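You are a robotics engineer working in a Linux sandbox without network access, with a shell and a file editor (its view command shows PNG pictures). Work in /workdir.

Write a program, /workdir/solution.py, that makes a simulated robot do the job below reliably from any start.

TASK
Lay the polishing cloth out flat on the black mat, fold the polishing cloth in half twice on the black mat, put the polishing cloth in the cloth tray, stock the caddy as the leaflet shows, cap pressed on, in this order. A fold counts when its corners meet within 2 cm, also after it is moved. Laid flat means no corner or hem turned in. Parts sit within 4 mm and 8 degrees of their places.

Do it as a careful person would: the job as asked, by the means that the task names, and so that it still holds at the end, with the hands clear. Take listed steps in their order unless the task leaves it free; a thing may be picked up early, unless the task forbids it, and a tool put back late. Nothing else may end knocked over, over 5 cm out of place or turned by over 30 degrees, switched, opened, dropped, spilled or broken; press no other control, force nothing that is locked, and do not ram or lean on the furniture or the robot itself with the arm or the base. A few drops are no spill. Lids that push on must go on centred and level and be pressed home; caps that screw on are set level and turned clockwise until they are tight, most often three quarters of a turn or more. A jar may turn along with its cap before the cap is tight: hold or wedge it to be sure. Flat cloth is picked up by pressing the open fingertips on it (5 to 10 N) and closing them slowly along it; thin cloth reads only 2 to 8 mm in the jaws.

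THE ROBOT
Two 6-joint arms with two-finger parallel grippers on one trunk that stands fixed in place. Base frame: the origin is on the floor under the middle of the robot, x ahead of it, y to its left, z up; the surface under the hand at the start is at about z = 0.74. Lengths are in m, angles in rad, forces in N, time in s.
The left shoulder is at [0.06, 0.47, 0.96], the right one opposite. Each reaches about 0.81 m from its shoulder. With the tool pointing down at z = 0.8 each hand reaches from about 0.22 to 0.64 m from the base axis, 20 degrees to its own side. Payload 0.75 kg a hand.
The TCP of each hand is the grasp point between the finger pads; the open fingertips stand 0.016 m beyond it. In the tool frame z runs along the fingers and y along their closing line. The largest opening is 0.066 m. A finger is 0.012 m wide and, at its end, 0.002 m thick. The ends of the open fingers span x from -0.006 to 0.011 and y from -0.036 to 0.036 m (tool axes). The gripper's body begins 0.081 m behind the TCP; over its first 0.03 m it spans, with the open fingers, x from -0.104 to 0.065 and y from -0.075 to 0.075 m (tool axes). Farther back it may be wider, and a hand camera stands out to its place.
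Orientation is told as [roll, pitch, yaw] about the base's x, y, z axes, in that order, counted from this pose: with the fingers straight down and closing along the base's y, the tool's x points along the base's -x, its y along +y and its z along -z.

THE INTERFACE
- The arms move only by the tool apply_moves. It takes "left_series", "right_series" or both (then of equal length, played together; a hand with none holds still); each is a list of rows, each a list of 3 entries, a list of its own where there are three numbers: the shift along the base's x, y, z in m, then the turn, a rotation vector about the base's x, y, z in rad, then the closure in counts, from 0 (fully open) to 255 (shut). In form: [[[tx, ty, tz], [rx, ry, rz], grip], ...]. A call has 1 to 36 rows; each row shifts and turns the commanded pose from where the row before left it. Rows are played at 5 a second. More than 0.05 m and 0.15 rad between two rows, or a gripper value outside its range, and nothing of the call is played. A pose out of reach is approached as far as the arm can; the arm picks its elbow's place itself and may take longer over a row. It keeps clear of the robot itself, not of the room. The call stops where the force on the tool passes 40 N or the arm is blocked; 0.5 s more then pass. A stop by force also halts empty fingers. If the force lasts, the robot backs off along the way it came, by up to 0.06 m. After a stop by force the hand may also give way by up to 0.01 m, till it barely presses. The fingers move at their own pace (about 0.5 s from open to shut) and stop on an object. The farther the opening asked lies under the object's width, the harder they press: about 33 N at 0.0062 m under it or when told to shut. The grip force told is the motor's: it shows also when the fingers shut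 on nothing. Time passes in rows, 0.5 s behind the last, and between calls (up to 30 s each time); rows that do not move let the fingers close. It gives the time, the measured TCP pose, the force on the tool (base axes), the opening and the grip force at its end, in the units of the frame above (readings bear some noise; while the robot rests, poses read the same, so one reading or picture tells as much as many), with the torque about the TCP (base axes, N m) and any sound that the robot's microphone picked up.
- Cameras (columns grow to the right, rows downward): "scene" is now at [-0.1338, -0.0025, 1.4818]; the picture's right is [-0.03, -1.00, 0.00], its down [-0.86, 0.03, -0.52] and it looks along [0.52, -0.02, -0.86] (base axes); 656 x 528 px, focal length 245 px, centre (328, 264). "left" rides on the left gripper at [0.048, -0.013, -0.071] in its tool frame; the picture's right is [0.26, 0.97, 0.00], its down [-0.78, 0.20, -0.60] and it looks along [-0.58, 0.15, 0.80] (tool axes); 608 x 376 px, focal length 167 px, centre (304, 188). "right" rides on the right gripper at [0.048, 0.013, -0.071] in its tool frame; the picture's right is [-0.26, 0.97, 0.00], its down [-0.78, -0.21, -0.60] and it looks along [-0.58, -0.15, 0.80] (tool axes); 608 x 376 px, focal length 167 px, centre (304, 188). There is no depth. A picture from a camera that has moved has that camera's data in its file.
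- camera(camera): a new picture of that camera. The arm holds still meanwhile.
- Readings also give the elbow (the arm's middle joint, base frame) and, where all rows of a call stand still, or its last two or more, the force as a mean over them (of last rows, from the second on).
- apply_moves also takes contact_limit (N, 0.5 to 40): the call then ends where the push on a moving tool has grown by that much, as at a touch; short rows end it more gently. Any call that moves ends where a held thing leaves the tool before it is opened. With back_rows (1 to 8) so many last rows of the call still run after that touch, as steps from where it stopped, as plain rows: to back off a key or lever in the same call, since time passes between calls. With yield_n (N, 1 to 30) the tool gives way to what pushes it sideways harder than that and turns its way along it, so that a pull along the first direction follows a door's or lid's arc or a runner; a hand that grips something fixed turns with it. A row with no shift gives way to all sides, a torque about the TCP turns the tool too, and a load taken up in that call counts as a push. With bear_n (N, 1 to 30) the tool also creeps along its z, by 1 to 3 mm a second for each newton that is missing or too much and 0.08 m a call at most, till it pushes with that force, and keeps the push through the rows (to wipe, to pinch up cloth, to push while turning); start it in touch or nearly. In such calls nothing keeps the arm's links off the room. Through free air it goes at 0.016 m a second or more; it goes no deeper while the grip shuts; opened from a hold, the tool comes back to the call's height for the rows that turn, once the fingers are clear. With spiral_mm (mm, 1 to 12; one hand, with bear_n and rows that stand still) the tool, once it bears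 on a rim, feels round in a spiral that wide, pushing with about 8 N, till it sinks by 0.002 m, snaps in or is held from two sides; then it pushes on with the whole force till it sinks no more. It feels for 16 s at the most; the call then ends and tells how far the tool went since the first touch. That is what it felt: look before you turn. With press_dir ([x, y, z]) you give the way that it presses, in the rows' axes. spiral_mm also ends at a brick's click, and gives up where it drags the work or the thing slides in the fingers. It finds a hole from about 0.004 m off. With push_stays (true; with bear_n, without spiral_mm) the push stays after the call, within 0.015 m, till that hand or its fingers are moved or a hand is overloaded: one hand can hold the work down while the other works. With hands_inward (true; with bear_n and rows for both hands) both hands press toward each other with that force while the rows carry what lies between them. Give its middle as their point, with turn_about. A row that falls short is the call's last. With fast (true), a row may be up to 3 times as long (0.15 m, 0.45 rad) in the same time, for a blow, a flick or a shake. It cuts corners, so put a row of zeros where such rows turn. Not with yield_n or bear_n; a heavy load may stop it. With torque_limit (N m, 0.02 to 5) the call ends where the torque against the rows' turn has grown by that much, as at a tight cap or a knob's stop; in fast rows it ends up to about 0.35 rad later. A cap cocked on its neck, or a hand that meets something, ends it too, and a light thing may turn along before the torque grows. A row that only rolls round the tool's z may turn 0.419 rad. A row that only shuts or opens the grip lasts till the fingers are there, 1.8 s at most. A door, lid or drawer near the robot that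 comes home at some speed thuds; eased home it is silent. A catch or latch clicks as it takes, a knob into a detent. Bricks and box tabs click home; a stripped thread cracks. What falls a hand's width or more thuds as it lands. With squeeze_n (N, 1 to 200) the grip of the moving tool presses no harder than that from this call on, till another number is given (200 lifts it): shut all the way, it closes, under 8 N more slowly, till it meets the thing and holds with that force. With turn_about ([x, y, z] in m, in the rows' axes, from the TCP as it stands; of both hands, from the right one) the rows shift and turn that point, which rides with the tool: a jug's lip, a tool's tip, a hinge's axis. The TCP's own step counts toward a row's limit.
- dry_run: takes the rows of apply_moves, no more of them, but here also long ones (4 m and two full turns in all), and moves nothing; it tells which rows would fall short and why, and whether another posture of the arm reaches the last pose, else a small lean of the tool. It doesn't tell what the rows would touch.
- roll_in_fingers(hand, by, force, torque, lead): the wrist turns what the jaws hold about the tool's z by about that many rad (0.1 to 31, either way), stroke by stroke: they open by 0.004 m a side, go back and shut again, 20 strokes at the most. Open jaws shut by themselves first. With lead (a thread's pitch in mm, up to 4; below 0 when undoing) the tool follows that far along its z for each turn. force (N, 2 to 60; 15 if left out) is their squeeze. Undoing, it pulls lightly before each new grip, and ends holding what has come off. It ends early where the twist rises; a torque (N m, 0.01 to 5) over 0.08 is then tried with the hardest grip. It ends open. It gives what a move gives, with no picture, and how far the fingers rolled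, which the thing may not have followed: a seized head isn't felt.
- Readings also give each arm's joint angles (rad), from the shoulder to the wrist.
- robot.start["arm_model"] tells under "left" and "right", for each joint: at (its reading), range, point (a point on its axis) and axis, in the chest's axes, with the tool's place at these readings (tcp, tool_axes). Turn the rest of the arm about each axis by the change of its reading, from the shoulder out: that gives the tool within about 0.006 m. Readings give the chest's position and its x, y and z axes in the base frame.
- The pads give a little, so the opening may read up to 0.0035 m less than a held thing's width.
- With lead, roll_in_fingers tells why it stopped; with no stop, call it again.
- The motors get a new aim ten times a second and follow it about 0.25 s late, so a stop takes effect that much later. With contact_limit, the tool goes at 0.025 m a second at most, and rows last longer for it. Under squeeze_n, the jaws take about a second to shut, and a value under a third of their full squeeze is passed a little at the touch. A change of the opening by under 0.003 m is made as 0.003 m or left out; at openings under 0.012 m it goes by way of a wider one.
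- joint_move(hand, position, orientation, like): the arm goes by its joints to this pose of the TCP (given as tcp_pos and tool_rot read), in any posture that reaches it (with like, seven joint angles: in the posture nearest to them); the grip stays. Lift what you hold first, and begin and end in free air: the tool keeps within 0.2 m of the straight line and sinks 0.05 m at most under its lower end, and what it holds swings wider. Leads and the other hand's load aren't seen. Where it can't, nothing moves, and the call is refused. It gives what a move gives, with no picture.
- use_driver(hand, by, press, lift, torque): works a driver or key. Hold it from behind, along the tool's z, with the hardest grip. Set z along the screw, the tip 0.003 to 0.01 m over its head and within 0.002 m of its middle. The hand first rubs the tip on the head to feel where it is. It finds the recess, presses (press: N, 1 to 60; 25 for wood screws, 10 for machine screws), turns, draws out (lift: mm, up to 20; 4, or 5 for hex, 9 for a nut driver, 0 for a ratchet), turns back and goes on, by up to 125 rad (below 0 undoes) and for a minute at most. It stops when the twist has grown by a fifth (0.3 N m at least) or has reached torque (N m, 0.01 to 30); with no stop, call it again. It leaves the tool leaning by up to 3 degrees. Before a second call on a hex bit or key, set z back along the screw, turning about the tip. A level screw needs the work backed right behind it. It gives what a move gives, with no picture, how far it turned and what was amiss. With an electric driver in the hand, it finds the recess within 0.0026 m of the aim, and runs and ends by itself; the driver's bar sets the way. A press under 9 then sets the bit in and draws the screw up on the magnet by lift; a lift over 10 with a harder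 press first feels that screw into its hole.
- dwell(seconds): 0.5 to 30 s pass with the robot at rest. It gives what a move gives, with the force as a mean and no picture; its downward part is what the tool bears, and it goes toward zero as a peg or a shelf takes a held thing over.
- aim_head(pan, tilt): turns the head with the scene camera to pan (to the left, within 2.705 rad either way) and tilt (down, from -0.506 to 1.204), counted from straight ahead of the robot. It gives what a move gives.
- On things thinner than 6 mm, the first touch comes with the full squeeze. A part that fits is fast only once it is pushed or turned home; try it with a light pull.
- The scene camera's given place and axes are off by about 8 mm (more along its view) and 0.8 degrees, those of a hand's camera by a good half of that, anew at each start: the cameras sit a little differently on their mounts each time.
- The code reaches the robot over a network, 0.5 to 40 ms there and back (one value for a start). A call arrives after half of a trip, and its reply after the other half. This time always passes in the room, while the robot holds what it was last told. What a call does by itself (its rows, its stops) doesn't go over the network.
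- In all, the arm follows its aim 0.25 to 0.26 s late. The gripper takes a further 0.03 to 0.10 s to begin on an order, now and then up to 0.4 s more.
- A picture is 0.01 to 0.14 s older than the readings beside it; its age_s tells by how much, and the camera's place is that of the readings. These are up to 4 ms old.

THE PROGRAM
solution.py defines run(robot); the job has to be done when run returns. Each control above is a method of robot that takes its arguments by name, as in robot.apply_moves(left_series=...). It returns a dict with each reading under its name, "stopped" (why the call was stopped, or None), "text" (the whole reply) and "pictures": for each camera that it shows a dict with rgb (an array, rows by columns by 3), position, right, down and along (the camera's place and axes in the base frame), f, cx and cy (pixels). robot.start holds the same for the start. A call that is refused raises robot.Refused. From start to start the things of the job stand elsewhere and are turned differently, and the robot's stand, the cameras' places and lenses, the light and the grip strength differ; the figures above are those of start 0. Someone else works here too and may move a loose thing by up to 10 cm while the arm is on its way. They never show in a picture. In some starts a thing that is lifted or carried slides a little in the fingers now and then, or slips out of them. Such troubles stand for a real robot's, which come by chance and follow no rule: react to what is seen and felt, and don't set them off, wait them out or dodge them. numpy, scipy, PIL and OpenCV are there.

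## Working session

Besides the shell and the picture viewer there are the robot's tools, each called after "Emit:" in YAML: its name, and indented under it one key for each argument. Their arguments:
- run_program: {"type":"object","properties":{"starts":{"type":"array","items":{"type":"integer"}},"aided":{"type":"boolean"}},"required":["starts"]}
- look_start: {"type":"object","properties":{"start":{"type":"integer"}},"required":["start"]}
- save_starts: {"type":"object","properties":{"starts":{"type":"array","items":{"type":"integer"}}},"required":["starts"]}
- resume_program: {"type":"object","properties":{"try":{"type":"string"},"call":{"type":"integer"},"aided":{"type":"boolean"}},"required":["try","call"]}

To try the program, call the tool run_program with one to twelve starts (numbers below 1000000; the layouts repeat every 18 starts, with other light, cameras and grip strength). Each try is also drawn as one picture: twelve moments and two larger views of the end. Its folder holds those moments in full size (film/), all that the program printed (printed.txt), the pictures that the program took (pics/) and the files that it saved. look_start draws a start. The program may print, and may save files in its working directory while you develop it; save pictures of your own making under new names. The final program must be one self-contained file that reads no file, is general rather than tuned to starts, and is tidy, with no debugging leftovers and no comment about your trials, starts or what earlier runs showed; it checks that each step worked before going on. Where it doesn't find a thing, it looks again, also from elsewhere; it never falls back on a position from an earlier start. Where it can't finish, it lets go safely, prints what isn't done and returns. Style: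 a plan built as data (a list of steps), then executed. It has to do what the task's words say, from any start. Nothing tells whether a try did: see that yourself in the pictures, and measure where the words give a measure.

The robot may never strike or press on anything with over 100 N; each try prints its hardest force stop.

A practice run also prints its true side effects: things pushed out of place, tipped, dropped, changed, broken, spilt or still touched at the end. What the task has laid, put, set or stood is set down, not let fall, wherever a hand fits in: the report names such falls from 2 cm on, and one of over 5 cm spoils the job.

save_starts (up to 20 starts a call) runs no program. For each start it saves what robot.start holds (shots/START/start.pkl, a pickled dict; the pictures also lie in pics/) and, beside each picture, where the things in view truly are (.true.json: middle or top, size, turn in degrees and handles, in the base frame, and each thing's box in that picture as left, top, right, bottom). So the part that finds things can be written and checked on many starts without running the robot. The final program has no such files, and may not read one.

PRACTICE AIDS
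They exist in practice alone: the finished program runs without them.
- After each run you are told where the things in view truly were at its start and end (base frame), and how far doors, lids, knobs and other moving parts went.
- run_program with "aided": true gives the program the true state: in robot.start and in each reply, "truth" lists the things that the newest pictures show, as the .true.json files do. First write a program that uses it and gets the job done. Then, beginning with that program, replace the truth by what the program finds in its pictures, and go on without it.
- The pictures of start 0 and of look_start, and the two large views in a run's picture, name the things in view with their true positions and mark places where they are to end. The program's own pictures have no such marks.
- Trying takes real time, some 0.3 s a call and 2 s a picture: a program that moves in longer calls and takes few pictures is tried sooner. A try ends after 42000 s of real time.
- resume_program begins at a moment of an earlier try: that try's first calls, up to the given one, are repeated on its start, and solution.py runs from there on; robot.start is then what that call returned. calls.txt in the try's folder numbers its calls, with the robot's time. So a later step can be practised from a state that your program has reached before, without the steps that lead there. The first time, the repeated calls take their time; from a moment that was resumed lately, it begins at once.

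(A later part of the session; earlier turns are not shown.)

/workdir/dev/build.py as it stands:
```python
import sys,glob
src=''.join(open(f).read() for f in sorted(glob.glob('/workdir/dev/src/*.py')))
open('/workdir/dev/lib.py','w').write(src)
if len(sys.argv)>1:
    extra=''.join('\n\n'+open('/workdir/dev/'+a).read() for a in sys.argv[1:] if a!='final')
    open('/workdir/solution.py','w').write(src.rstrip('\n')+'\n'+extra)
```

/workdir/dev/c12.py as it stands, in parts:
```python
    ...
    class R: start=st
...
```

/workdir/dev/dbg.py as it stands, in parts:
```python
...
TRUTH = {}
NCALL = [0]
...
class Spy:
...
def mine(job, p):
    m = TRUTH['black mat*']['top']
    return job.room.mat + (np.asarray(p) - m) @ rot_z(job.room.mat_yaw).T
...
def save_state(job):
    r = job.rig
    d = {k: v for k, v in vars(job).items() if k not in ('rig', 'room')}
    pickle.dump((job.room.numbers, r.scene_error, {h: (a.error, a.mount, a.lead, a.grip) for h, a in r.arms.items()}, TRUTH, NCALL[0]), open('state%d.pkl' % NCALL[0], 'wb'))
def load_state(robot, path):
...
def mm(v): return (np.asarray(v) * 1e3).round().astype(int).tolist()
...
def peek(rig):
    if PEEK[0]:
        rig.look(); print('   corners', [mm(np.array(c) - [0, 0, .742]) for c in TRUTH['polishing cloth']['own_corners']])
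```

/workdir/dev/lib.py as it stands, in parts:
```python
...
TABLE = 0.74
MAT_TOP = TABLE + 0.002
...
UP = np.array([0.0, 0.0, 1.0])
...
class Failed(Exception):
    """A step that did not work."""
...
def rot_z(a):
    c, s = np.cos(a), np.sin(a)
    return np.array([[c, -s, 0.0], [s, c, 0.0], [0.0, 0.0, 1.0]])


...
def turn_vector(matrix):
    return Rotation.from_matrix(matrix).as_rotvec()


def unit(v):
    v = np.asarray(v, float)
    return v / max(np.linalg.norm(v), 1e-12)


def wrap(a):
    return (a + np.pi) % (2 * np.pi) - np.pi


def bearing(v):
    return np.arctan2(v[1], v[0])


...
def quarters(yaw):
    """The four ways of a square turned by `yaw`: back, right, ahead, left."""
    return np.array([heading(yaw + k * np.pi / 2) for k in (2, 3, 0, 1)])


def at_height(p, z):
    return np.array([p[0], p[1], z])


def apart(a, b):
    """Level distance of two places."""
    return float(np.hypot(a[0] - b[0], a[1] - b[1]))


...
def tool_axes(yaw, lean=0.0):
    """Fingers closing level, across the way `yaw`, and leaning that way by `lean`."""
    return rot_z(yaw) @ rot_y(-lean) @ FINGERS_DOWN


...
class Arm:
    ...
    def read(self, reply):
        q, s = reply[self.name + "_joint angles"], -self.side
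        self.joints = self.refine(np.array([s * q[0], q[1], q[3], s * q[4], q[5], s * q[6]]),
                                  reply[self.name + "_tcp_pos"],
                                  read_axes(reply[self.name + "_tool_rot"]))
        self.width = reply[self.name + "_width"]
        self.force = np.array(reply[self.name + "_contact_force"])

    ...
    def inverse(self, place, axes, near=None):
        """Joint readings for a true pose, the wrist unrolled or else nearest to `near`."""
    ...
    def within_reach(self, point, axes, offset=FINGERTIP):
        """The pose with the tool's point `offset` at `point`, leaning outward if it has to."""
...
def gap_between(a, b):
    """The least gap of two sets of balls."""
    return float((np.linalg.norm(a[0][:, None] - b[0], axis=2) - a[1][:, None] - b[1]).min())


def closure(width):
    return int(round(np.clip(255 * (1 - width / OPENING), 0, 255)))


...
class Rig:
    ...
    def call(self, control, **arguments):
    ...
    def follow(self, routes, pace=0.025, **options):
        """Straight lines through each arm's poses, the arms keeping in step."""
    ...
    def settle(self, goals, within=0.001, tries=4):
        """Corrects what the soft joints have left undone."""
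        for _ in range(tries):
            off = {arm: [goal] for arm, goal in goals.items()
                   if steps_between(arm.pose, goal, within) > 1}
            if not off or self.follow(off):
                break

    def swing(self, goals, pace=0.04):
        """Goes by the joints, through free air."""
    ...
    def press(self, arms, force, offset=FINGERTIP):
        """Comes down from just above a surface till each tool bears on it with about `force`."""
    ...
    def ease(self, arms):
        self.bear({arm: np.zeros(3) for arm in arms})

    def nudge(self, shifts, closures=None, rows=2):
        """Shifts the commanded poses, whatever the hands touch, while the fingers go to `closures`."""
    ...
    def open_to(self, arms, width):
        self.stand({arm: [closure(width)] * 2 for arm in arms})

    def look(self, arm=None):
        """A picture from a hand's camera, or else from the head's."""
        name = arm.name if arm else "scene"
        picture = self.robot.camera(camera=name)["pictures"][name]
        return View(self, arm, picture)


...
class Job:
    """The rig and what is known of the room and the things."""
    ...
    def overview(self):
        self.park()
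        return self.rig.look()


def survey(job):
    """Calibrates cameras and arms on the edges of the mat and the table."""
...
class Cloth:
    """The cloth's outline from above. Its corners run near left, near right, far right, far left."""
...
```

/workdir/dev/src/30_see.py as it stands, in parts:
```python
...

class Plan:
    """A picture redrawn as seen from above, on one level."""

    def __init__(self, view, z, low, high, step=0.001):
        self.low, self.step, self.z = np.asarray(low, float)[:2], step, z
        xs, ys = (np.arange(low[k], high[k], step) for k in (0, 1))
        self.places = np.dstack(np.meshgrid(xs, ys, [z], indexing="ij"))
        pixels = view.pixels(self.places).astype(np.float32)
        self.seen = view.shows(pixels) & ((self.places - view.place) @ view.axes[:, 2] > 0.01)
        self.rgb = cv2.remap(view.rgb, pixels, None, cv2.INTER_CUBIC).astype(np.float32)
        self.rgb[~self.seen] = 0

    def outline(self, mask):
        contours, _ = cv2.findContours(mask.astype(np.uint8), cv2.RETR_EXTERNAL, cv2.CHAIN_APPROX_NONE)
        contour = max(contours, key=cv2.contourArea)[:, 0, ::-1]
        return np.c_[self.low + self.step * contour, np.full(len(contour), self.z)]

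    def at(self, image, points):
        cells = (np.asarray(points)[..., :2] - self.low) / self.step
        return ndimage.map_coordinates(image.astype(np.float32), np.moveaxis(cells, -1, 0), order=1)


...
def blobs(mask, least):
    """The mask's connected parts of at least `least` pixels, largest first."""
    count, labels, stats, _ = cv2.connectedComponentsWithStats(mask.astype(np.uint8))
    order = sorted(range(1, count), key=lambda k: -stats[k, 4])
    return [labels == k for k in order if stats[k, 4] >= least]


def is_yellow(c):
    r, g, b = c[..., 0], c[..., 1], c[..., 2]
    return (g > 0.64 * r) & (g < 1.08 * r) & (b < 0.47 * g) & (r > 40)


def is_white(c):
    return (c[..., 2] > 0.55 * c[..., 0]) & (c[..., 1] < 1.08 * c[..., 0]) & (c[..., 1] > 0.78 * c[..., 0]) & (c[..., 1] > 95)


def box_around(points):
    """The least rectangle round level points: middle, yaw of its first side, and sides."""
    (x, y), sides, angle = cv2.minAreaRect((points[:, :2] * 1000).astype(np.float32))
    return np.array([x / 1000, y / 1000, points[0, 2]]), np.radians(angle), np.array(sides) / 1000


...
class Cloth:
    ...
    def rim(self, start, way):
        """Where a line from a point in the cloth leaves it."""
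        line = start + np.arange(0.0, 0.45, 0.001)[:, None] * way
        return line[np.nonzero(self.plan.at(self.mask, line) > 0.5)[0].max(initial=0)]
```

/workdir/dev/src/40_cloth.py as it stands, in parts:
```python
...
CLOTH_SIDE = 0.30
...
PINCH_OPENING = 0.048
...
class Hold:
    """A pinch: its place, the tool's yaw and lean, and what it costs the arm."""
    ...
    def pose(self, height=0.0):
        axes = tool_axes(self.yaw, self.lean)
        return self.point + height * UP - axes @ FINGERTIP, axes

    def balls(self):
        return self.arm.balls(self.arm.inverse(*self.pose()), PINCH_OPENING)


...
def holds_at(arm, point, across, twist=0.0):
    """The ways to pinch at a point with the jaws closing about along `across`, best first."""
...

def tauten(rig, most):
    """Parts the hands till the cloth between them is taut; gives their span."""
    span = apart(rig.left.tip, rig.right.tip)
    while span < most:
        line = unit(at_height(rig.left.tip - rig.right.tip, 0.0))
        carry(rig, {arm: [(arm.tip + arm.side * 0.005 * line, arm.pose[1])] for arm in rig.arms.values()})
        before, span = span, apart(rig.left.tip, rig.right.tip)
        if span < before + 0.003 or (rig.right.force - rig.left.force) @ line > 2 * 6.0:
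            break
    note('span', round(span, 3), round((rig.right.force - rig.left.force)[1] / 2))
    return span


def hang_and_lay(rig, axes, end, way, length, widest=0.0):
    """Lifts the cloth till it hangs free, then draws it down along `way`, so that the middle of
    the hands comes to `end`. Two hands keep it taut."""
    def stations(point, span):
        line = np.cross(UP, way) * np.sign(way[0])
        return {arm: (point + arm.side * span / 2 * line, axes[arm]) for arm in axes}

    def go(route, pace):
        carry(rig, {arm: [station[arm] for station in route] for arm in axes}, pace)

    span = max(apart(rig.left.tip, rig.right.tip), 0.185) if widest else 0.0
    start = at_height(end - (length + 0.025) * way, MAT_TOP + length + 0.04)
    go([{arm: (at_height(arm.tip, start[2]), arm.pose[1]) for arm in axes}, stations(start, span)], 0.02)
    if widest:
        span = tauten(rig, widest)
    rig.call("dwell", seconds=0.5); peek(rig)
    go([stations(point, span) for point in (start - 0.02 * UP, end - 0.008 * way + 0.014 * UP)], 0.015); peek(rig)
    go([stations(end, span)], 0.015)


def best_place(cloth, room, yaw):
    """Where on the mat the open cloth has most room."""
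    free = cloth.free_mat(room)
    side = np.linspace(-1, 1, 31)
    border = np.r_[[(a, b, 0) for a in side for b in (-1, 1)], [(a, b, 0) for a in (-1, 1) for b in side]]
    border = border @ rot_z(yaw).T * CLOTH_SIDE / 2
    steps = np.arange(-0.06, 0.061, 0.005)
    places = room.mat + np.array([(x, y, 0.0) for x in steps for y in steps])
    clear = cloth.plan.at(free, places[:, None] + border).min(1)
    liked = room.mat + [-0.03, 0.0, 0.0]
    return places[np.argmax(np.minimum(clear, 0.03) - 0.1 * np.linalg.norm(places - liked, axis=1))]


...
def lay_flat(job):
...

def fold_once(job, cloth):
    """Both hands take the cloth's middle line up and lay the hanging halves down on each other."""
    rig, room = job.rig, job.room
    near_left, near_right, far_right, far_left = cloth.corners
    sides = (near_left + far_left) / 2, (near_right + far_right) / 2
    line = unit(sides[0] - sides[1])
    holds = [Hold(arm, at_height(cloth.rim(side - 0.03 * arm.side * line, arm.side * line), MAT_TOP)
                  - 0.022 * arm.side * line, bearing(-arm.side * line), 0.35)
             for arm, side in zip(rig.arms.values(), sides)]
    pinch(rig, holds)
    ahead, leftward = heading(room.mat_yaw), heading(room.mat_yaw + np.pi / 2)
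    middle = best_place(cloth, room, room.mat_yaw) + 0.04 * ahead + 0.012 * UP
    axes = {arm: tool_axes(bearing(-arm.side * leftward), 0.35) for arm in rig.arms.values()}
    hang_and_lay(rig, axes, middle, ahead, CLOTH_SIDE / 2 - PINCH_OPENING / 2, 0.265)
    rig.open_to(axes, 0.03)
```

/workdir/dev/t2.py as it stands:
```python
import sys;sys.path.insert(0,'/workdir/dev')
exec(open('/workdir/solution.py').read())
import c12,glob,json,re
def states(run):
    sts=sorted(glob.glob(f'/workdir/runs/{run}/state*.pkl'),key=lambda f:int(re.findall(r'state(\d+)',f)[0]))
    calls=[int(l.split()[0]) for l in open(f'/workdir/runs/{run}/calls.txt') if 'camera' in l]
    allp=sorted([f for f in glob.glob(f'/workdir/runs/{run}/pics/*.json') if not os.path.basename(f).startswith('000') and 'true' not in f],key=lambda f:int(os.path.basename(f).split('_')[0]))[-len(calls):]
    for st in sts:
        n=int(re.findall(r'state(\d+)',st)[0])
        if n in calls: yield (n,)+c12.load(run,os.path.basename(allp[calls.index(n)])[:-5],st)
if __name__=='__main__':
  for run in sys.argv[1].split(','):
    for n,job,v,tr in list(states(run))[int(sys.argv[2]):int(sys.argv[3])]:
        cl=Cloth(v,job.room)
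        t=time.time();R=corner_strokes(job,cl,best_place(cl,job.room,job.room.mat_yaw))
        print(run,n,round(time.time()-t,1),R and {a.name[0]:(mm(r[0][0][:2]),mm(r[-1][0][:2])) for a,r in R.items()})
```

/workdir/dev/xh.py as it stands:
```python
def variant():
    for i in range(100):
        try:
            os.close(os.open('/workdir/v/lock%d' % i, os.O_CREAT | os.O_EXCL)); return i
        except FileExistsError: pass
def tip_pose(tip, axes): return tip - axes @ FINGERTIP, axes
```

Emit:
run_program:
  starts: [13,9,14,5]
  aided: true

```text
start 13: the program ran to its end; ended at 566 s after 332 calls; force stops 0; side effects: lens cloth is still touched; picture: runs/021_start13/film.png
truly, at the start (base frame, m): polishing cloth middle [0.355, 0.367, 0.74], its own corners [[0.24, 0.557, 0.741], [0.191, 0.264, 0.702], [0.462, 0.185, 0.742], [0.533, 0.479, 0.741]], 100% lying open; black mat top [0.455, -0.05, 0.742], turned -90.0 degrees; cloth tray top [0.408, -0.308, 0.745], turned 87.0 degrees; cleaning caddy middle [0.537, 0.284, 0.756], turned -101.0 degrees; dropper bottle middle [0.512, -0.464, 0.78], turned 158.0 degrees; dust blower middle [0.656, -0.552, 0.797], turned 6.0 degrees; swab tube middle [0.441, -0.505, 0.78], turned -87.0 degrees; dropper cap middle [0.684, -0.435, 0.75], turned 91.0 degrees; cloth tray middle [0.408, -0.308, 0.753], turned 87.0 degrees
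truly, at the end (base frame, m): polishing cloth middle [0.432, -0.014, 0.744], its own corners [[0.285, 0.135, 0.743], [0.293, -0.166, 0.743], [0.572, -0.157, 0.744], [0.554, 0.144, 0.743]], 96% lying open; black mat top [0.455, -0.05, 0.742], turned -90.0 degrees; cloth tray top [0.408, -0.308, 0.745], turned 87.0 degrees; cleaning caddy middle [0.537, 0.284, 0.756], turned -101.0 degrees; dropper bottle middle [0.512, -0.464, 0.78], turned 158.0 degrees; dust blower middle [0.656, -0.552, 0.797], turned 6.0 degrees; swab tube middle [0.441, -0.505, 0.78], turned -87.0 degrees; cloth tray middle [0.408, -0.308, 0.753], turned 87.0 degrees; leaflet middle [0.814, 0.087, 0.873], turned -91.0 degrees
force 14.0
   [call 86 stopped: stopped in row 6 (left hand): the held thing left the tool; the commanded pose is now the measured one]
0 t0.0 f15 T0.28 x-0>-2 w2.0 n15 f22 | t-0.0 f16 T0.08 x-1>-1 w2.4 n17 f18
-1 t-0.4 f11 T0.19 x-3>-5 w2.7 n26 f20 | t-1.2 f12 T0.31 x-2>-3 w2.0 n16 f16
   [call 138 stopped: stopped in row 6 (right hand): the held thing left the tool; the commanded pose is now the measured one]
1 t0.7 f16 T-0.38 x-1>1 w2.4 n36 f18 | t0.4 f13 T-0.20 x-1>-3 w2.4 n13 f18
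-2 t-1.7 f10 T0.13 x-3>-3 w2.4 n12 f24 | t-1.9 f14 T0.31 x-1>-2 w2.4 n12 f15
2 t2.0 f14 T-0.29 x-0>-3 w2.4 n6 f25 | t1.8 f12 T-0.23 x1>-1 w2.4 n16 f20
0 t0.4 f15 T-0.12 x-3>-4 w2.4 n22 f23 | t-0.1 f14 T0.14 x0>0 w2.4 n13 f15
-0.5 t0.0 f17 T0.29 x-1>1 w2.0 n16 f16 | t-0.6 f14 T0.27 x-0>-0 w2.0 n19 f17
   [call 324 stopped: stopped in row 6 (right hand): the held thing left the tool; the commanded pose is now the measured one]
0.5 t0.2 f13 T0.09 x-1>-3 w2.4 n10 f21 | t0.5 f10 T-0.17 x1>1 w2.4 n19 f15

start 9: the program ran to its end; ended at 512 s after 293 calls; force stops 0; side effects: lens cloth is still touched; picture: runs/021_start9/film.png
truly, at the start (base frame, m): polishing cloth middle [0.35, 0.335, 0.74], its own corners [[0.223, 0.517, 0.741], [0.19, 0.22, 0.706], [0.468, 0.161, 0.743], [0.521, 0.458, 0.741]], 100% lying open; black mat top [0.455, -0.05, 0.742], turned -90.0 degrees; cloth tray top [0.394, -0.402, 0.744], turned -95.0 degrees; cleaning caddy middle [0.578, 0.24, 0.756], turned -138.0 degrees; dropper bottle middle [0.579, -0.333, 0.78], turned -178.0 degrees; dust blower middle [0.579, -0.467, 0.797], turned 62.0 degrees; swab tube middle [0.652, -0.556, 0.78], turned -134.0 degrees; dropper cap middle [0.582, -0.547, 0.75], turned -125.0 degrees; cloth tray middle [0.394, -0.402, 0.752], turned -95.0 degrees
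truly, at the end (base frame, m): polishing cloth middle [0.417, -0.052, 0.743], its own corners [[0.258, 0.097, 0.743], [0.277, -0.203, 0.743], [0.552, -0.203, 0.744], [0.56, 0.098, 0.743]], 98% lying open; black mat top [0.455, -0.05, 0.742], turned -90.0 degrees; cloth tray top [0.394, -0.402, 0.744], turned -95.0 degrees; cleaning caddy middle [0.578, 0.24, 0.756], turned -138.0 degrees; dust blower middle [0.579, -0.467, 0.797], turned 62.0 degrees; dropper cap middle [0.582, -0.547, 0.75], turned -125.0 degrees; cloth tray middle [0.394, -0.402, 0.752], turned -95.0 degrees; leaflet middle [0.813, 0.086, 0.873], turned -88.0 degrees
force 8.0
0 t0.1 f6 T-0.08 x-2>-1 w2.3 n14 f23 | t-0.0 f6 T0.01 x-2>-4 w2.3 n13 f20
   [call 118 stopped: stopped in row 6 (left hand): the held thing left the tool; the commanded pose is now the measured one]
-1 t-0.6 f10 T0.20 x-1>-1 w2.3 n12 f22 | t-0.8 f10 T0.28 x-2>-3 w2.5 n22 f29
1 t1.1 f7 T-0.12 x-2>-2 w2.1 n11 f22 | t0.5 f9 T-0.28 x0>0 w2.3 n13 f21
-2 t-2.0 f8 T0.19 x-1>-1 w2.3 n11 f15 | t-1.2 f9 T0.25 x-1>1 w2.3 n18 f13
2 t2.3 f10 T-0.21 x-1>-1 w2.3 n8 f18 | t1.5 f6 T-0.18 x0>-3 w2.3 n6 f20
0 t0.1 f8 T-0.09 x-0>1 w2.1 n14 f20 | t0.2 f7 T-0.07 x-3>-5 w2.3 n10 f20
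-0.5 t-0.3 f10 T0.28 x0>0 w2.1 n12 f17 | t-0.3 f10 T0.18 x-3>-3 w2.3 n12 f18
0.5 t0.2 f7 T0.00 x-1>-2 w2.3 n12 f23 | t0.2 f9 T-0.14 x-1>-1 w2.3 n23 f12

start 14: the program ran to its end; ended at 485 s after 284 calls; force stops 0; side effects: none; picture: runs/021_start14/film.png
truly, at the start (base frame, m): polishing cloth middle [0.339, 0.299, 0.74], its own corners [[0.195, 0.463, 0.726], [0.191, 0.161, 0.712], [0.479, 0.142, 0.745], [0.492, 0.444, 0.741]], 100% lying open; black mat top [0.455, -0.05, 0.742], turned -90.0 degrees; cloth tray top [0.373, -0.397, 0.744], turned -94.0 degrees; cleaning caddy middle [0.558, 0.228, 0.757], turned 66.0 degrees; dropper bottle middle [0.442, -0.601, 0.78], turned -68.0 degrees; dust blower middle [0.59, -0.461, 0.797], turned 141.0 degrees; swab tube middle [0.623, -0.374, 0.78], turned 97.0 degrees; dropper cap middle [0.529, -0.528, 0.75], turned -117.0 degrees; cloth tray middle [0.373, -0.397, 0.752], turned -94.0 degrees
truly, at the end (base frame, m): polishing cloth middle [0.415, -0.056, 0.743], its own corners [[0.261, 0.101, 0.743], [0.265, -0.2, 0.743], [0.558, -0.206, 0.745], [0.561, 0.091, 0.743]], 100% lying open; black mat top [0.455, -0.05, 0.742], turned -90.0 degrees; cloth tray top [0.373, -0.397, 0.744], turned -94.0 degrees; cleaning caddy middle [0.558, 0.228, 0.757], turned 66.0 degrees; dropper bottle middle [0.442, -0.601, 0.78], turned -68.0 degrees; dust blower middle [0.59, -0.461, 0.797], turned 141.0 degrees; dropper cap middle [0.529, -0.528, 0.75], turned -117.0 degrees; cloth tray middle [0.373, -0.397, 0.752], turned -94.0 degrees; leaflet middle [0.807, 0.209, 0.873], turned -84.0 degrees
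force 8.0
0 t-0.0 f6 T0.05 x0>0 w2.3 n14 f20 | t0.1 f8 T0.12 x-1>-0 w2.9 n43 f33
-1 t-0.9 f9 T0.23 x-2>2 w2.3 n12 f20 | t-0.7 f8 T0.16 x1>2 w2.3 n20 f11
   [call 146 stopped: stopped in row 6 (right hand): the held thing left the tool; the commanded pose is now the measured one]
1 t0.7 f8 T-0.26 x1>-1 w2.3 n12 f21 | t0.7 f9 T-0.25 x-1>-3 w2.3 n11 f14
   [call 167 stopped: stopped in row 6 (right hand): the held thing left the tool; the commanded pose is now the measured one]
-2 t-2.1 f7 T0.24 x1>1 w2.3 n14 f21 | t-1.2 f7 T0.20 x-3>-5 w2.3 n5 f11
2 t1.7 f8 T-0.14 x1>-0 w2.6 n10 f21 | t1.7 f8 T-0.23 x-1>-2 w2.3 n9 f23
0 t0.2 f8 T-0.07 x-1>-2 w2.3 n14 f23 | t-0.1 f6 T0.14 x-1>-4 w9.6 n15 f21
-0.5 t-0.1 f6 T0.09 x-2>1 w2.3 n13 f18 | t-0.6 f7 T0.10 x-1>-0 w2.3 n16 f10
0.5 t0.1 f6 T-0.05 x-0>-5 w2.6 n11 f24 | t0.4 f8 T-0.11 x-2>1 w2.6 n13 f29

start 5: the program ran to its end; ended at 498 s after 302 calls; force stops 0; side effects: lens cloth is still touched; picture: runs/021_start5/film.png
truly, at the start (base frame, m): polishing cloth middle [0.409, 0.319, 0.741], its own corners [[0.254, 0.477, 0.741], [0.251, 0.175, 0.741], [0.555, 0.167, 0.742], [0.558, 0.467, 0.741]], 100% lying open; black mat top [0.455, -0.05, 0.742], turned -90.0 degrees; cloth tray top [0.38, -0.397, 0.744], turned -94.0 degrees; cleaning caddy middle [0.594, 0.324, 0.756], turned 98.0 degrees; dropper bottle middle [0.705, -0.269, 0.78], turned 14.0 degrees; dust blower middle [0.714, -0.375, 0.797], turned 174.0 degrees; swab tube middle [0.567, -0.531, 0.78], turned 108.0 degrees; dropper cap middle [0.612, -0.306, 0.75], turned 33.0 degrees; cloth tray middle [0.38, -0.397, 0.752], turned -94.0 degrees
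truly, at the end (base frame, m): polishing cloth middle [0.412, -0.053, 0.743], its own corners [[0.255, 0.099, 0.743], [0.27, -0.203, 0.743], [0.558, -0.198, 0.743], [0.544, 0.102, 0.743]], 99% lying open; black mat top [0.455, -0.05, 0.742], turned -90.0 degrees; cloth tray top [0.38, -0.397, 0.744], turned -94.0 degrees; cleaning caddy middle [0.594, 0.324, 0.756], turned 98.0 degrees; dropper bottle middle [0.705, -0.269, 0.78], turned 14.0 degrees; dust blower middle [0.714, -0.375, 0.797], turned 174.0 degrees; swab tube middle [0.567, -0.531, 0.78], turned 108.0 degrees; cloth tray middle [0.38, -0.397, 0.752], turned -94.0 degrees
force 14.0
0 t-0.1 f17 T0.23 x-1>-1 w2.3 n17 f23 | t-0.2 f15 T0.09 x-1>-3 w2.3 n18 f31
-1 t-1.0 f13 T0.27 x-1>-1 w2.0 n14 f25 | t-0.8 f15 T0.36 x1>1 w2.3 n14 f15
   [call 156 stopped: stopped in row 6 (left hand): the held thing left the tool; the commanded pose is now the measured one]
1 t0.9 f15 T-0.43 x-2>-2 w2.3 n12 f21 | t0.6 f14 T-0.31 x-0>-2 w2.3 n10 f20
   [call 175 stopped: stopped in row 6 (right hand): the held thing left the tool; the commanded pose is now the measured one]
-2 t-2.1 f10 T0.20 x-1>-1 w2.3 n16 f20 | t-1.7 f14 T0.29 x-2>-2 w2.3 n8 f13
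2 t1.5 f14 T-0.48 x-2>-2 w2.3 n12 f25 | t1.7 f16 T-0.35 x0>-2 w2.3 n9 f20
   [call 242 stopped: stopped in row 6 (right hand): the held thing left the tool; the commanded pose is now the measured one]
0 t-0.3 f14 T0.06 x2>1 w2.3 n13 f18 | t-0.1 f14 T0.05 x1>0 w2.3 n29 f27
   [call 275 stopped: stopped in row 6 (left hand): the held thing left the tool; the commanded pose is now the measured one]
-0.5 t-0.3 f15 T0.30 x-2>-5 w2.3 n12 f22 | t-0.3 f12 T0.20 x-0>-1 w2.5 n15 f27
   [call 293 stopped: stopped in row 6 (left hand): the held thing left the tool; the commanded pose is now the measured one]
0.5 t0.6 f15 T-0.37 x-2>-3 w2.3 n9 f23 | t0.3 f16 T-0.39 x-0>-1 w2.6 n17 f28
```

```bash
cd /workdir
cat > dev/x15.py <<'E'
def report(job, cl, on_mat): pass
def truth(job): return mine(job, TRUTH['polishing cloth']['own_corners'])
def one_stroke(job, arm, p, d, force):
    rig = job.rig
    route = [arm.within_reach(q, tool_axes(0)) for q in (p, p + d)]
    arm.grip = closure(0.004)
    rig.swing({arm: arm.within_reach(p + 0.06 * UP, route[0][1])})
    low = {arm: (route[0][0] + 0.008 * UP, route[0][1])}
    rig.follow({arm: [low[arm]]}, 0.018); rig.settle(low, 0.0015, 2)
    rig.press([arm], force)
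    t0 = arm.tip; h = (arm.place - route[0][0])[2] * UP
    rig.follow({arm: [(route[1][0] + h, route[1][1])]}, 0.005)
    moved = arm.tip - t0
    rig.ease([arm]); rig.nudge({arm: .025 * UP})
    return moved
def main(robot):
    job = load_state(robot, '/workdir/runs/020_start5/state103.pkl'); rig = job.rig
    cl = Cloth(job.overview(), job.room); c0 = truth(job)
    for arm, k, off, d, f in ((rig.right, 1, [.028, .02, 0], [-.015, 0, 0], 3), (rig.left, 0, [.028, -.02, 0], [-.015, 0, 0], 8), (rig.right, 1, [.05, .02, 0], [.015, 0, 0], 3), (rig.left, 0, [.03, -.03, 0], [0, .015, 0], 3)):
        m = one_stroke(job, arm, at_height(cl.corners[k] + off, MAT_TOP + .001), np.array(d), f)
        rig.follow({arm: [arm.within_reach(arm.tip + [-.03, 0, .03], tool_axes(0))]}); rig.open_to([arm], .066); rig.look(arm)
        cl = Cloth(job.overview(), job.room); c1 = truth(job)
        print(arm.name, f, 'tip', mm(m), 'top', mm((c1 - c0)[k]), 'low', mm((c1 - c0)[3 - k]), 'gaps', mm(c1[3] - c1[0]), mm(c1[2] - c1[1])); c0 = c1
E
python3 dev/build.py dbg.py xh.py x15.py
```

```text
(no output)
```

Emit:
resume_program:
  try: "020_start5"
  call: 103
  aided: true

```text
start 5: the program ran to its end; ended at 252 s after 64 calls; force stops 0; side effects: none; picture: runs/022_start5/film.png
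truly, at the start (base frame, m): polishing cloth middle [0.409, 0.319, 0.741], its own corners [[0.254, 0.477, 0.741], [0.251, 0.175, 0.741], [0.555, 0.167, 0.742], [0.558, 0.467, 0.741]], 100% lying open; black mat top [0.455, -0.05, 0.742], turned -90.0 degrees; cloth tray top [0.38, -0.397, 0.744], turned -94.0 degrees; cleaning caddy middle [0.594, 0.324, 0.756], turned 98.0 degrees; dropper bottle middle [0.705, -0.269, 0.78], turned 14.0 degrees; dust blower middle [0.714, -0.375, 0.797], turned 174.0 degrees; swab tube middle [0.567, -0.531, 0.78], turned 108.0 degrees; dropper cap middle [0.612, -0.306, 0.75], turned 33.0 degrees; cloth tray middle [0.38, -0.397, 0.752], turned -94.0 degrees
truly, at the end (base frame, m): polishing cloth middle [0.4, -0.036, 0.744], its own corners [[0.316, 0.118, 0.744], [0.33, -0.185, 0.743], [0.341, -0.189, 0.743], [0.328, 0.113, 0.743]], 53% lying open; black mat top [0.455, -0.05, 0.742], turned -90.0 degrees; cloth tray top [0.38, -0.397, 0.744], turned -94.0 degrees; cleaning caddy middle [0.594, 0.324, 0.756], turned 98.0 degrees; dropper bottle middle [0.705, -0.269, 0.78], turned 14.0 degrees; dust blower middle [0.714, -0.375, 0.797], turned 174.0 degrees; swab tube middle [0.567, -0.531, 0.78], turned 108.0 degrees; dropper cap middle [0.612, -0.306, 0.75], turned 33.0 degrees; cloth tray middle [0.38, -0.397, 0.752], turned -94.0 degrees
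right 3 tip [-8, 2, 0] top [-12, 2, 0] low [-12, 3, 0] gaps [12, -6, -1] [9, -1, 0]
left 8 tip [-7, 0, 0] top [-10, -3, 0] low [-10, -3, 0] gaps [12, -6, -1] [9, -2, 0]
right 3 tip [18, 5, 0] top [19, -3, 0] low [18, -1, 0] gaps [12, -5, -1] [8, 0, 0]
left 3 tip [-2, 8, 0] top [-2, 12, 0] low [-2, 12, 0] gaps [12, -5, -1] [11, -4, 0]
```

```bash
cd /workdir
python3 - <<'E'
s=open('dev/src/40_cloth.py').read()
a=s.index('def tauten(rig, most):'); b=s.index('def best_place(')
s=s[:a]+'''def tauten(rig, most):
    """Parts the hands till the cloth between them is taut; gives their span."""
    span = apart(rig.left.tip, rig.right.tip)
    while span < most:
        line = unit(at_height(rig.left.tip - rig.right.tip, 0.0))
        carry(rig, {arm: [(arm.tip + arm.side * 0.004 * line, arm.pose[1])] for arm in rig.arms.values()})
        before, span = span, apart(rig.left.tip, rig.right.tip)
        if span < before + 0.003 or (rig.right.force - rig.left.force) @ line > 2 * 6.0:
            break
    note('span', round(span, 3))
    return span


def hang_and_lay(rig, holds, turned, end, way, length):
    """Lifts the cloth till it hangs free, turns it, and draws it down along `way` till the middle
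    of the hands is at `end`. Two hands keep it taut."""
    top = MAT_TOP + length + 0.04 + max(0.0, end[2] - MAT_TOP - 0.012)
    start = at_height(end - (length + 0.025) * way, top)
    middle = at_height(np.mean([hold.point for hold in holds], 0), top)
    spokes = [at_height(hold.point - middle, 0.0) for hold in holds]

    def go(stations, pace):
        carry(rig, {hold.arm: [(point + rot_z(angle) @ spoke, tool_axes(hold.yaw + angle, hold.lean))
                               for point, angle in stations] for hold, spoke in zip(holds, spokes)}, pace)

    go([(middle, 0.0)], 0.02)
    if len(holds) == 2:
        span = tauten(rig, apart(*spokes) + 0.006)
        spokes = [span / 2 * unit(spoke) for spoke in spokes]
    shares = np.linspace(0, 1, 2 + int(abs(turned) / 0.3))[1:]
    go([(middle + share * (start - middle), share * turned) for share in shares], 0.02)
    rig.call("dwell", seconds=0.5); peek(rig)
    low = end - 0.008 * way + 0.014 * UP
    go([(point, turned) for point in np.linspace(start - 0.02 * UP, low, 3)] + [(end, turned)], 0.015)


'''+s[b:]
a=s.index('def fold_once(job, cloth):')
s=s[:a]+'''def middle_holds(rig, cloth, inset, attitudes):
    """Pinches at both ends of the cloth's middle line; `attitudes` gives each hand's yaw and lean."""
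    near_left, near_right, far_right, far_left = cloth.corners
    sides = (near_left + far_left) / 2, (near_right + far_right) / 2
    line = unit(sides[0] - sides[1])
    return [Hold(arm, at_height(cloth.rim(side - 0.03 * arm.side * line, arm.side * line), MAT_TOP)
                 - inset * arm.side * line - 0.004 * np.cross(line, UP), bearing(line) - np.pi / 2 + yaw, lean)
            for arm, side, (yaw, lean) in zip(rig.arms.values(), sides, attitudes)]


def halves(rig, hold, inset):
    """How far the hem reaches from the shut fingers, toward the robot and away from it."""
    view, tip, lengths = rig.look(hold.arm), hold.arm.tip, []
    for way in (-1, 1):
        corner = tip + [way * 0.128, hold.arm.side * inset, 0.0]
        plan = Plan(view, MAT_TOP + 0.0015, corner - 0.06, corner + 0.06)
        parts = blobs(is_yellow(plan.rgb), 500)
        if not parts:
            return None
        outline = plan.outline(parts[0])
        lengths.append(way * (outline[np.argmax(outline @ [way, hold.arm.side, 0.0])] - tip)[0])
    return lengths


def fold(job, cloth, inset, attitudes, end, way):
    """Both hands take the cloth's middle line up and lay the hanging halves down on each other."""
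    rig = job.rig
    holds = middle_holds(rig, cloth, inset, attitudes)
    pinch(rig, holds)
    measure(job, holds, inset)
    turned = wrap(bearing(way) + np.pi / 2 - bearing(holds[0].point - holds[1].point))
    turned = (turned + np.pi / 4) % np.pi - np.pi / 4
    hang_and_lay(rig, holds, turned, at_height(end, MAT_TOP + 0.012), way, CLOTH_SIDE / 2 - PINCH_OPENING / 2)
    rig.open_to(rig.arms.values(), 0.03)


def fold_once(job, cloth):
    _, right, ahead, _ = quarters(job.room.mat_yaw)
    end = np.array([job.room.mat[0] - 0.02, min(cloth.centre[1] - 0.07, -0.14), 0.0])
    fold(job, cloth, 0.022, ((-np.pi / 2, 0.15), (-np.pi / 2, 0.25)), end, right)


def fold_again(job, cloth):
    _, _, ahead, _ = quarters(job.room.mat_yaw)
    fold(job, cloth, 0.018, ((-np.pi / 2, 0.6), (np.pi / 2, 0.6)), cloth.centre + 0.04 * ahead, ahead)
'''
open('dev/src/40_cloth.py','w').write(s)
s=open('dev/src/30_see.py').read()
s+='''

def find_tray(view, room):
    """The tray's middle on its floor, and its yaw."""
    plan = Plan(view, TRAY_RIM / 2 + TABLE / 2, (room.near - 0.01, room.right + 0.01), (0.7, room.mat[1]), 0.002)
    white = ndimage.binary_fill_holes(ndimage.binary_closing(is_white(plan.rgb) | is_yellow(plan.rgb) & False, iterations=2))
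    for part in blobs(cv2.morphologyEx(white.astype(np.uint8), cv2.MORPH_OPEN, np.ones((21, 21))), 8000):
        middle, yaw, sides = box_around(plan.outline(part))
        if np.abs(sides - TRAY_SIDE - 0.012).max() < 0.025:
            return at_height(middle, TRAY_FLOOR), (yaw + np.pi / 4) % (np.pi / 2) - np.pi / 4
    raise Failed("the tray is not in view")
'''.replace(" | is_yellow(plan.rgb) & False","")
s=s.replace("class Plan:","TRAY_SIDE = 0.22\nTRAY_FLOOR = TABLE + 0.004\nTRAY_RIM = TABLE + 0.024\n\n\nclass Plan:",1)
open('dev/src/30_see.py','w').write(s)
E
cat > dev/x16.py <<'E'
def report(job, cl, on_mat): save_state(job)
def truth(job): return mine(job, TRUTH['polishing cloth']['own_corners'])
def gaps(job, tag, lim=0.1):
    t = TRUTH['polishing cloth']; c = truth(job)
    P = [(i, j) for i in range(4) for j in range(i) if np.linalg.norm(c[i] - c[j]) < lim]
    worst = max([np.linalg.norm(c[i] - c[j]) for i, j in P] or [9])
    print(tag, NCALL[0], t['top_z'], 'WORST', mm(worst), [mm(c[i] - c[j])[:2] for i, j in P] if len(P) < 4 else [mm(p - c.mean(0))[:2] for p in c]); save_state(job)
def measure(job, holds, inset):
    out = []
    for h in holds:
        L = halves(job.rig, h, inset); c = truth(job); tip = h.arm.tip
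        own = c[np.abs(c[:, 1] - tip[1]) < 0.07]
        out.append((mm(L) if L else None, mm(np.sort(own[:, 0] - tip[0]))))
    print('  halves', *out)
def to_tray(job, cl, view, V):
    rig = job.rig; R = rig.right
    tray, yaw = find_tray(view, job.room)
    nl, nr, fr, fl = cl.corners
    if V % 3 == 0:
        out = unit(nl - fr); p = nl - 0.042 * out; across = out; length = 0.15; lead = 0.106 - 0.025
    elif V % 3 == 1:
        out = unit(nl + nr - fl - fr); p = cl.rim(cl.middle, out) - 0.036 * out; across = out; length = 0.095; lead = 0.075 - 0.02
    else:
        out = unit(fl + fr - nl - nr); p = cl.rim(cl.middle, out) - 0.03 * out; across = out; length = 0.10; lead = 0.075 - 0.015
    hold = holds_at(R, at_height(p, MAT_TOP + .002), across)[0]
    pinch(rig, [hold])
    turned = yaw - cl.yaw
    way = rot_z(turned) @ out
    hang_and_lay(rig, [hold], turned, tray + lead * way + 0.022 * UP, way, length)
    rig.follow({R: [(R.place - 0.01 * UP, R.pose[1])]})
    rig.open_to([R], 0.03)
def main(robot):
    global note
    V = variant(); print('variant', V % 3)
    job = Job(Spy(robot)); rig = job.rig
    keep, note = note, lambda *a: None
    survey(job)
    cl = lay_flat(job); note = keep
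    fold_once(job, cl)
    cl = Cloth(job.overview(), job.room); gaps(job, 'fold1')
    fold_again(job, cl)
    view = job.overview(); cl = Cloth(view, job.room); gaps(job, 'fold2')
    to_tray(job, cl, view, V)
    job.overview(); gaps(job, 'tray')
E
python3 dev/build.py dbg.py xh.py x16.py; cat > dev/t3.py <<'E'
exec(open('/workdir/dev/t2.py').read().split("if __name__")[0])
for run in ('020_start5','020_start11','020_start13','020_start2','020_start17','020_start7','020_start8','020_start9'):
    n,job,v,tr=list(states(run))[-2]
    rig=job.rig;cl=Cloth(v,job.room)
    p,y=find_tray(v,job.room);print(run,'tray err',mm(p-job.room.mat-(np.array(tr['cloth tray*']['top'])-tr['black mat*']['top'])),round(np.degrees(y)),tr['cloth tray*']['yaw'])
    if run not in ('020_start11','020_start13'): continue
    def carry(rig,routes,pace=0):
        for st in zip(*routes.values()):
            G={a:a.within_reach(*p) for a,p in zip(routes,st)};Q={a:a.inverse(*g) for a,g in G.items()}
            print('  ',[(mm(p[0]),round(float(np.linalg.norm(turn_vector(G[a][1]@p[1].T))),2),Q[a][3:].round(1).tolist()) for a,p in zip(routes,st)],round(gap_between(*[a.balls(Q[a],0) for a in G]),3))
    def pinch(rig,holds): print('pinch gap',round(gap_between(*[h.balls() for h in holds]),3))
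    tauten=lambda rig,most:most
    measure=lambda *a:0
    rig.call=lambda *a,**k:0; rig.open_to=lambda *a:0
    fold_once(job,cl)
    cl.corners=np.array([[.285,.01,0],[.285,-.14,0],[.585,-.14,0],[.585,.01,0]]);cl.centre=cl.corners.mean(0);cl.rim=lambda s,w:s+.03*w
    fold_again(job,cl)
E
cd dev; python3 t3.py
```

```text
020_start5 tray err [10, -4, 0] -4 -94.0
020_start11 tray err [11, -5, 0] 3 -88.0
pinch gap 0.063
   [([416, 34, 908], 0.0, [-0.1, 1.4, 0.7]), ([421, -226, 908], 0.0, [-0.2, 1.5, 2.3])] 0.063
   [([385, 45, 908], 0.0, [-0.1, 1.2, 0.4]), ([458, -210, 908], 0.0, [-0.3, 1.5, 2.0])] 0.069
   [([356, 45, 908], 0.0, [-0.0, 1.2, 0.1]), ([493, -183, 908], 0.0, [-0.3, 1.5, 1.7])] 0.069
   [([332, 37, 908], 0.0, [0.0, 1.2, -0.2]), ([523, -148, 908], 0.0, [-0.3, 1.6, 1.5])] 0.069
   [([315, 23, 908], 0.0, [0.0, 1.2, -0.6]), ([547, -107, 908], 0.09, [-0.3, 1.5, 1.2])] 0.056
   [([305, 5, 908], 0.0, [0.1, 1.3, -0.9]), ([563, -61, 908], 0.21, [-0.3, 1.3, 1.0])] 0.035
   [([304, -16, 908], 0.0, [0.1, 1.4, -1.2]), ([570, -13, 908], 0.36, [-0.3, 1.1, 0.8])] 0.011
   [([304, -16, 888], 0.0, [0.1, 1.3, -1.2]), ([570, -13, 888], 0.33, [-0.3, 1.1, 0.8])] 0.011
   [([305, -87, 828], 0.06, [0.1, 1.4, -1.2]), ([571, -84, 828], 0.06, [-0.2, 1.3, 0.7])] 0.026
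   [([306, -159, 768], 0.36, [0.2, 0.9, -1.3]), ([572, -156, 768], 0.0, [-0.2, 1.0, 0.6])] 0.071
   [([306, -167, 754], 0.39, [0.2, 0.9, -1.4]), ([572, -164, 754], 0.0, [-0.2, 1.0, 0.6])] 0.076
pinch gap 0.047
   [([431, -8, 908], 0.0, [-0.6, 0.9, 1.1]), ([431, -122, 908], 0.0, [0.6, 0.9, -1.4])] 0.047
   [([323, -6, 908], 0.0, [-0.6, 0.7, 1.0]), ([325, -126, 908], 0.0, [0.7, 0.8, -1.4])] 0.053
   [([323, -6, 888], 0.0, [-0.6, 0.6, 1.0]), ([325, -126, 888], 0.0, [0.7, 0.7, -1.5])] 0.053
   [([395, -5, 828], 0.0, [-0.7, 0.7, 1.2]), ([396, -125, 828], 0.0, [0.8, 0.7, -1.7])] 0.053
   [([466, -5, 768], 0.0, [-0.7, 0.7, 1.3]), ([468, -125, 768], 0.0, [0.8, 0.8, -1.7])] 0.053
   [([474, -5, 754], 0.0, [-0.7, 0.7, 1.3]), ([476, -125, 754], 0.0, [0.8, 0.8, -1.7])] 0.053
020_start13 tray err [9, -4, -1] -2 87.0
pinch gap 0.059
   [([408, 119, 908], 0.0, [-0.2, 1.1, 0.8]), ([422, -136, 908], 0.0, [-0.3, 1.6, 2.4])] 0.059
   [([378, 120, 908], 0.0, [-0.1, 1.0, 0.4]), ([458, -129, 908], 0.0, [-0.3, 1.6, 2.1])] 0.065
   [([350, 109, 908], 0.0, [-0.1, 1.0, 0.1]), ([491, -112, 908], 0.0, [-0.3, 1.7, 1.8])] 0.065
   [([328, 91, 908], 0.0, [-0.0, 1.0, -0.3]), ([519, -88, 908], 0.09, [-0.3, 1.5, 1.6])] 0.062
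   [([311, 67, 908], 0.0, [0.0, 1.1, -0.6]), ([541, -58, 908], 0.21, [-0.3, 1.3, 1.4])] 0.05
   [([302, 39, 908], 0.0, [0.1, 1.1, -0.9]), ([556, -23, 908], 0.3, [-0.3, 1.2, 1.2])] 0.033
   [([301, 9, 908], 0.0, [0.1, 1.3, -1.2]), ([563, 13, 908], 0.42, [-0.3, 1.0, 1.0])] 0.008
   [([301, 9, 888], 0.0, [0.1, 1.2, -1.2]), ([563, 13, 888], 0.39, [-0.3, 1.0, 1.0])] 0.011
   [([302, -62, 828], 0.0, [0.1, 1.3, -1.3]), ([564, -59, 828], 0.12, [-0.3, 1.2, 0.8])] 0.018
   [([303, -134, 768], 0.24, [0.1, 1.0, -1.4]), ([565, -130, 768], 0.0, [-0.3, 1.0, 0.7])] 0.055
   [([303, -142, 754], 0.27, [0.1, 1.0, -1.4]), ([565, -138, 754], 0.0, [-0.3, 1.0, 0.7])] 0.06
pinch gap 0.047
   [([431, -8, 908], 0.0, [-0.6, 0.9, 1.0]), ([431, -122, 908], 0.0, [0.6, 0.9, -1.3])] 0.047
   [([323, -6, 908], 0.0, [-0.6, 0.6, 0.9]), ([325, -126, 908], 0.0, [0.6, 0.7, -1.3])] 0.053
   [([323, -6, 888], 0.0, [-0.6, 0.6, 1.0]), ([325, -126, 888], 0.0, [0.7, 0.7, -1.4])] 0.053
   [([395, -6, 828], 0.0, [-0.7, 0.6, 1.2]), ([396, -126, 828], 0.0, [0.8, 0.7, -1.6])] 0.053
   [([466, -5, 768], 0.0, [-0.7, 0.7, 1.2]), ([468, -125, 768], 0.0, [0.8, 0.7, -1.6])] 0.053
   [([474, -4, 754], 0.0, [-0.7, 0.7, 1.2]), ([476, -124, 754], 0.0, [0.8, 0.7, -1.7])] 0.053
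020_start2 tray err [10, -4, 0] 0 -90.0
020_start17 tray err [7, -5, 0] -14 -105.0
020_start7 tray err [10, -4, 0] -3 -93.0
020_start8 tray err [10, -4, 0] 3 -87.0
020_start9 tray err [8, -4, 0] -5 -95.0
```

```bash
cd /workdir; sed -i 's/Plan(view, TRAY_RIM \/ 2 + TABLE \/ 2,/Plan(view, TRAY_RIM,/; s/np.abs(sides - TRAY_SIDE - 0.012).max() < 0.025/np.abs(sides - TRAY_SIDE).max() < 0.03/' dev/src/30_see.py; sed -i 's/((-np.pi \/ 2, 0.15), (-np.pi \/ 2, 0.25))/((-np.pi \/ 2, 0.35), (-np.pi \/ 2, 0.2))/' dev/src/40_cloth.py; rm -f v/lock*; python3 dev/build.py dbg.py xh.py x16.py; cd dev; python3 t3.py | grep -E "tray|908\], 0.[34]"
```

```text
020_start5 tray err [1, 3, 0] -4 -94.0
020_start11 tray err [2, 2, 0] 3 -88.0
   [([304, -16, 908], 0.0, [0.3, 1.3, -1.3]), ([570, -13, 908], 0.39, [-0.2, 1.1, 0.8])] 0.033
020_start13 tray err [0, 1, -1] -2 87.0
   [([302, 39, 908], 0.0, [0.3, 1.0, -1.1]), ([556, -23, 908], 0.33, [-0.3, 1.2, 1.1])] 0.065
   [([301, 9, 908], 0.0, [0.3, 1.1, -1.4]), ([563, 13, 908], 0.45, [-0.3, 1.0, 0.9])] 0.035
020_start2 tray err [2, 3, 0] 0 -90.0
020_start17 tray err [-2, 2, 0] -14 -105.0
020_start7 tray err [1, 3, 0] -3 -93.0
020_start8 tray err [1, 3, 0] 3 -87.0
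020_start9 tray err [-1, 3, 0] -5 -95.0
```

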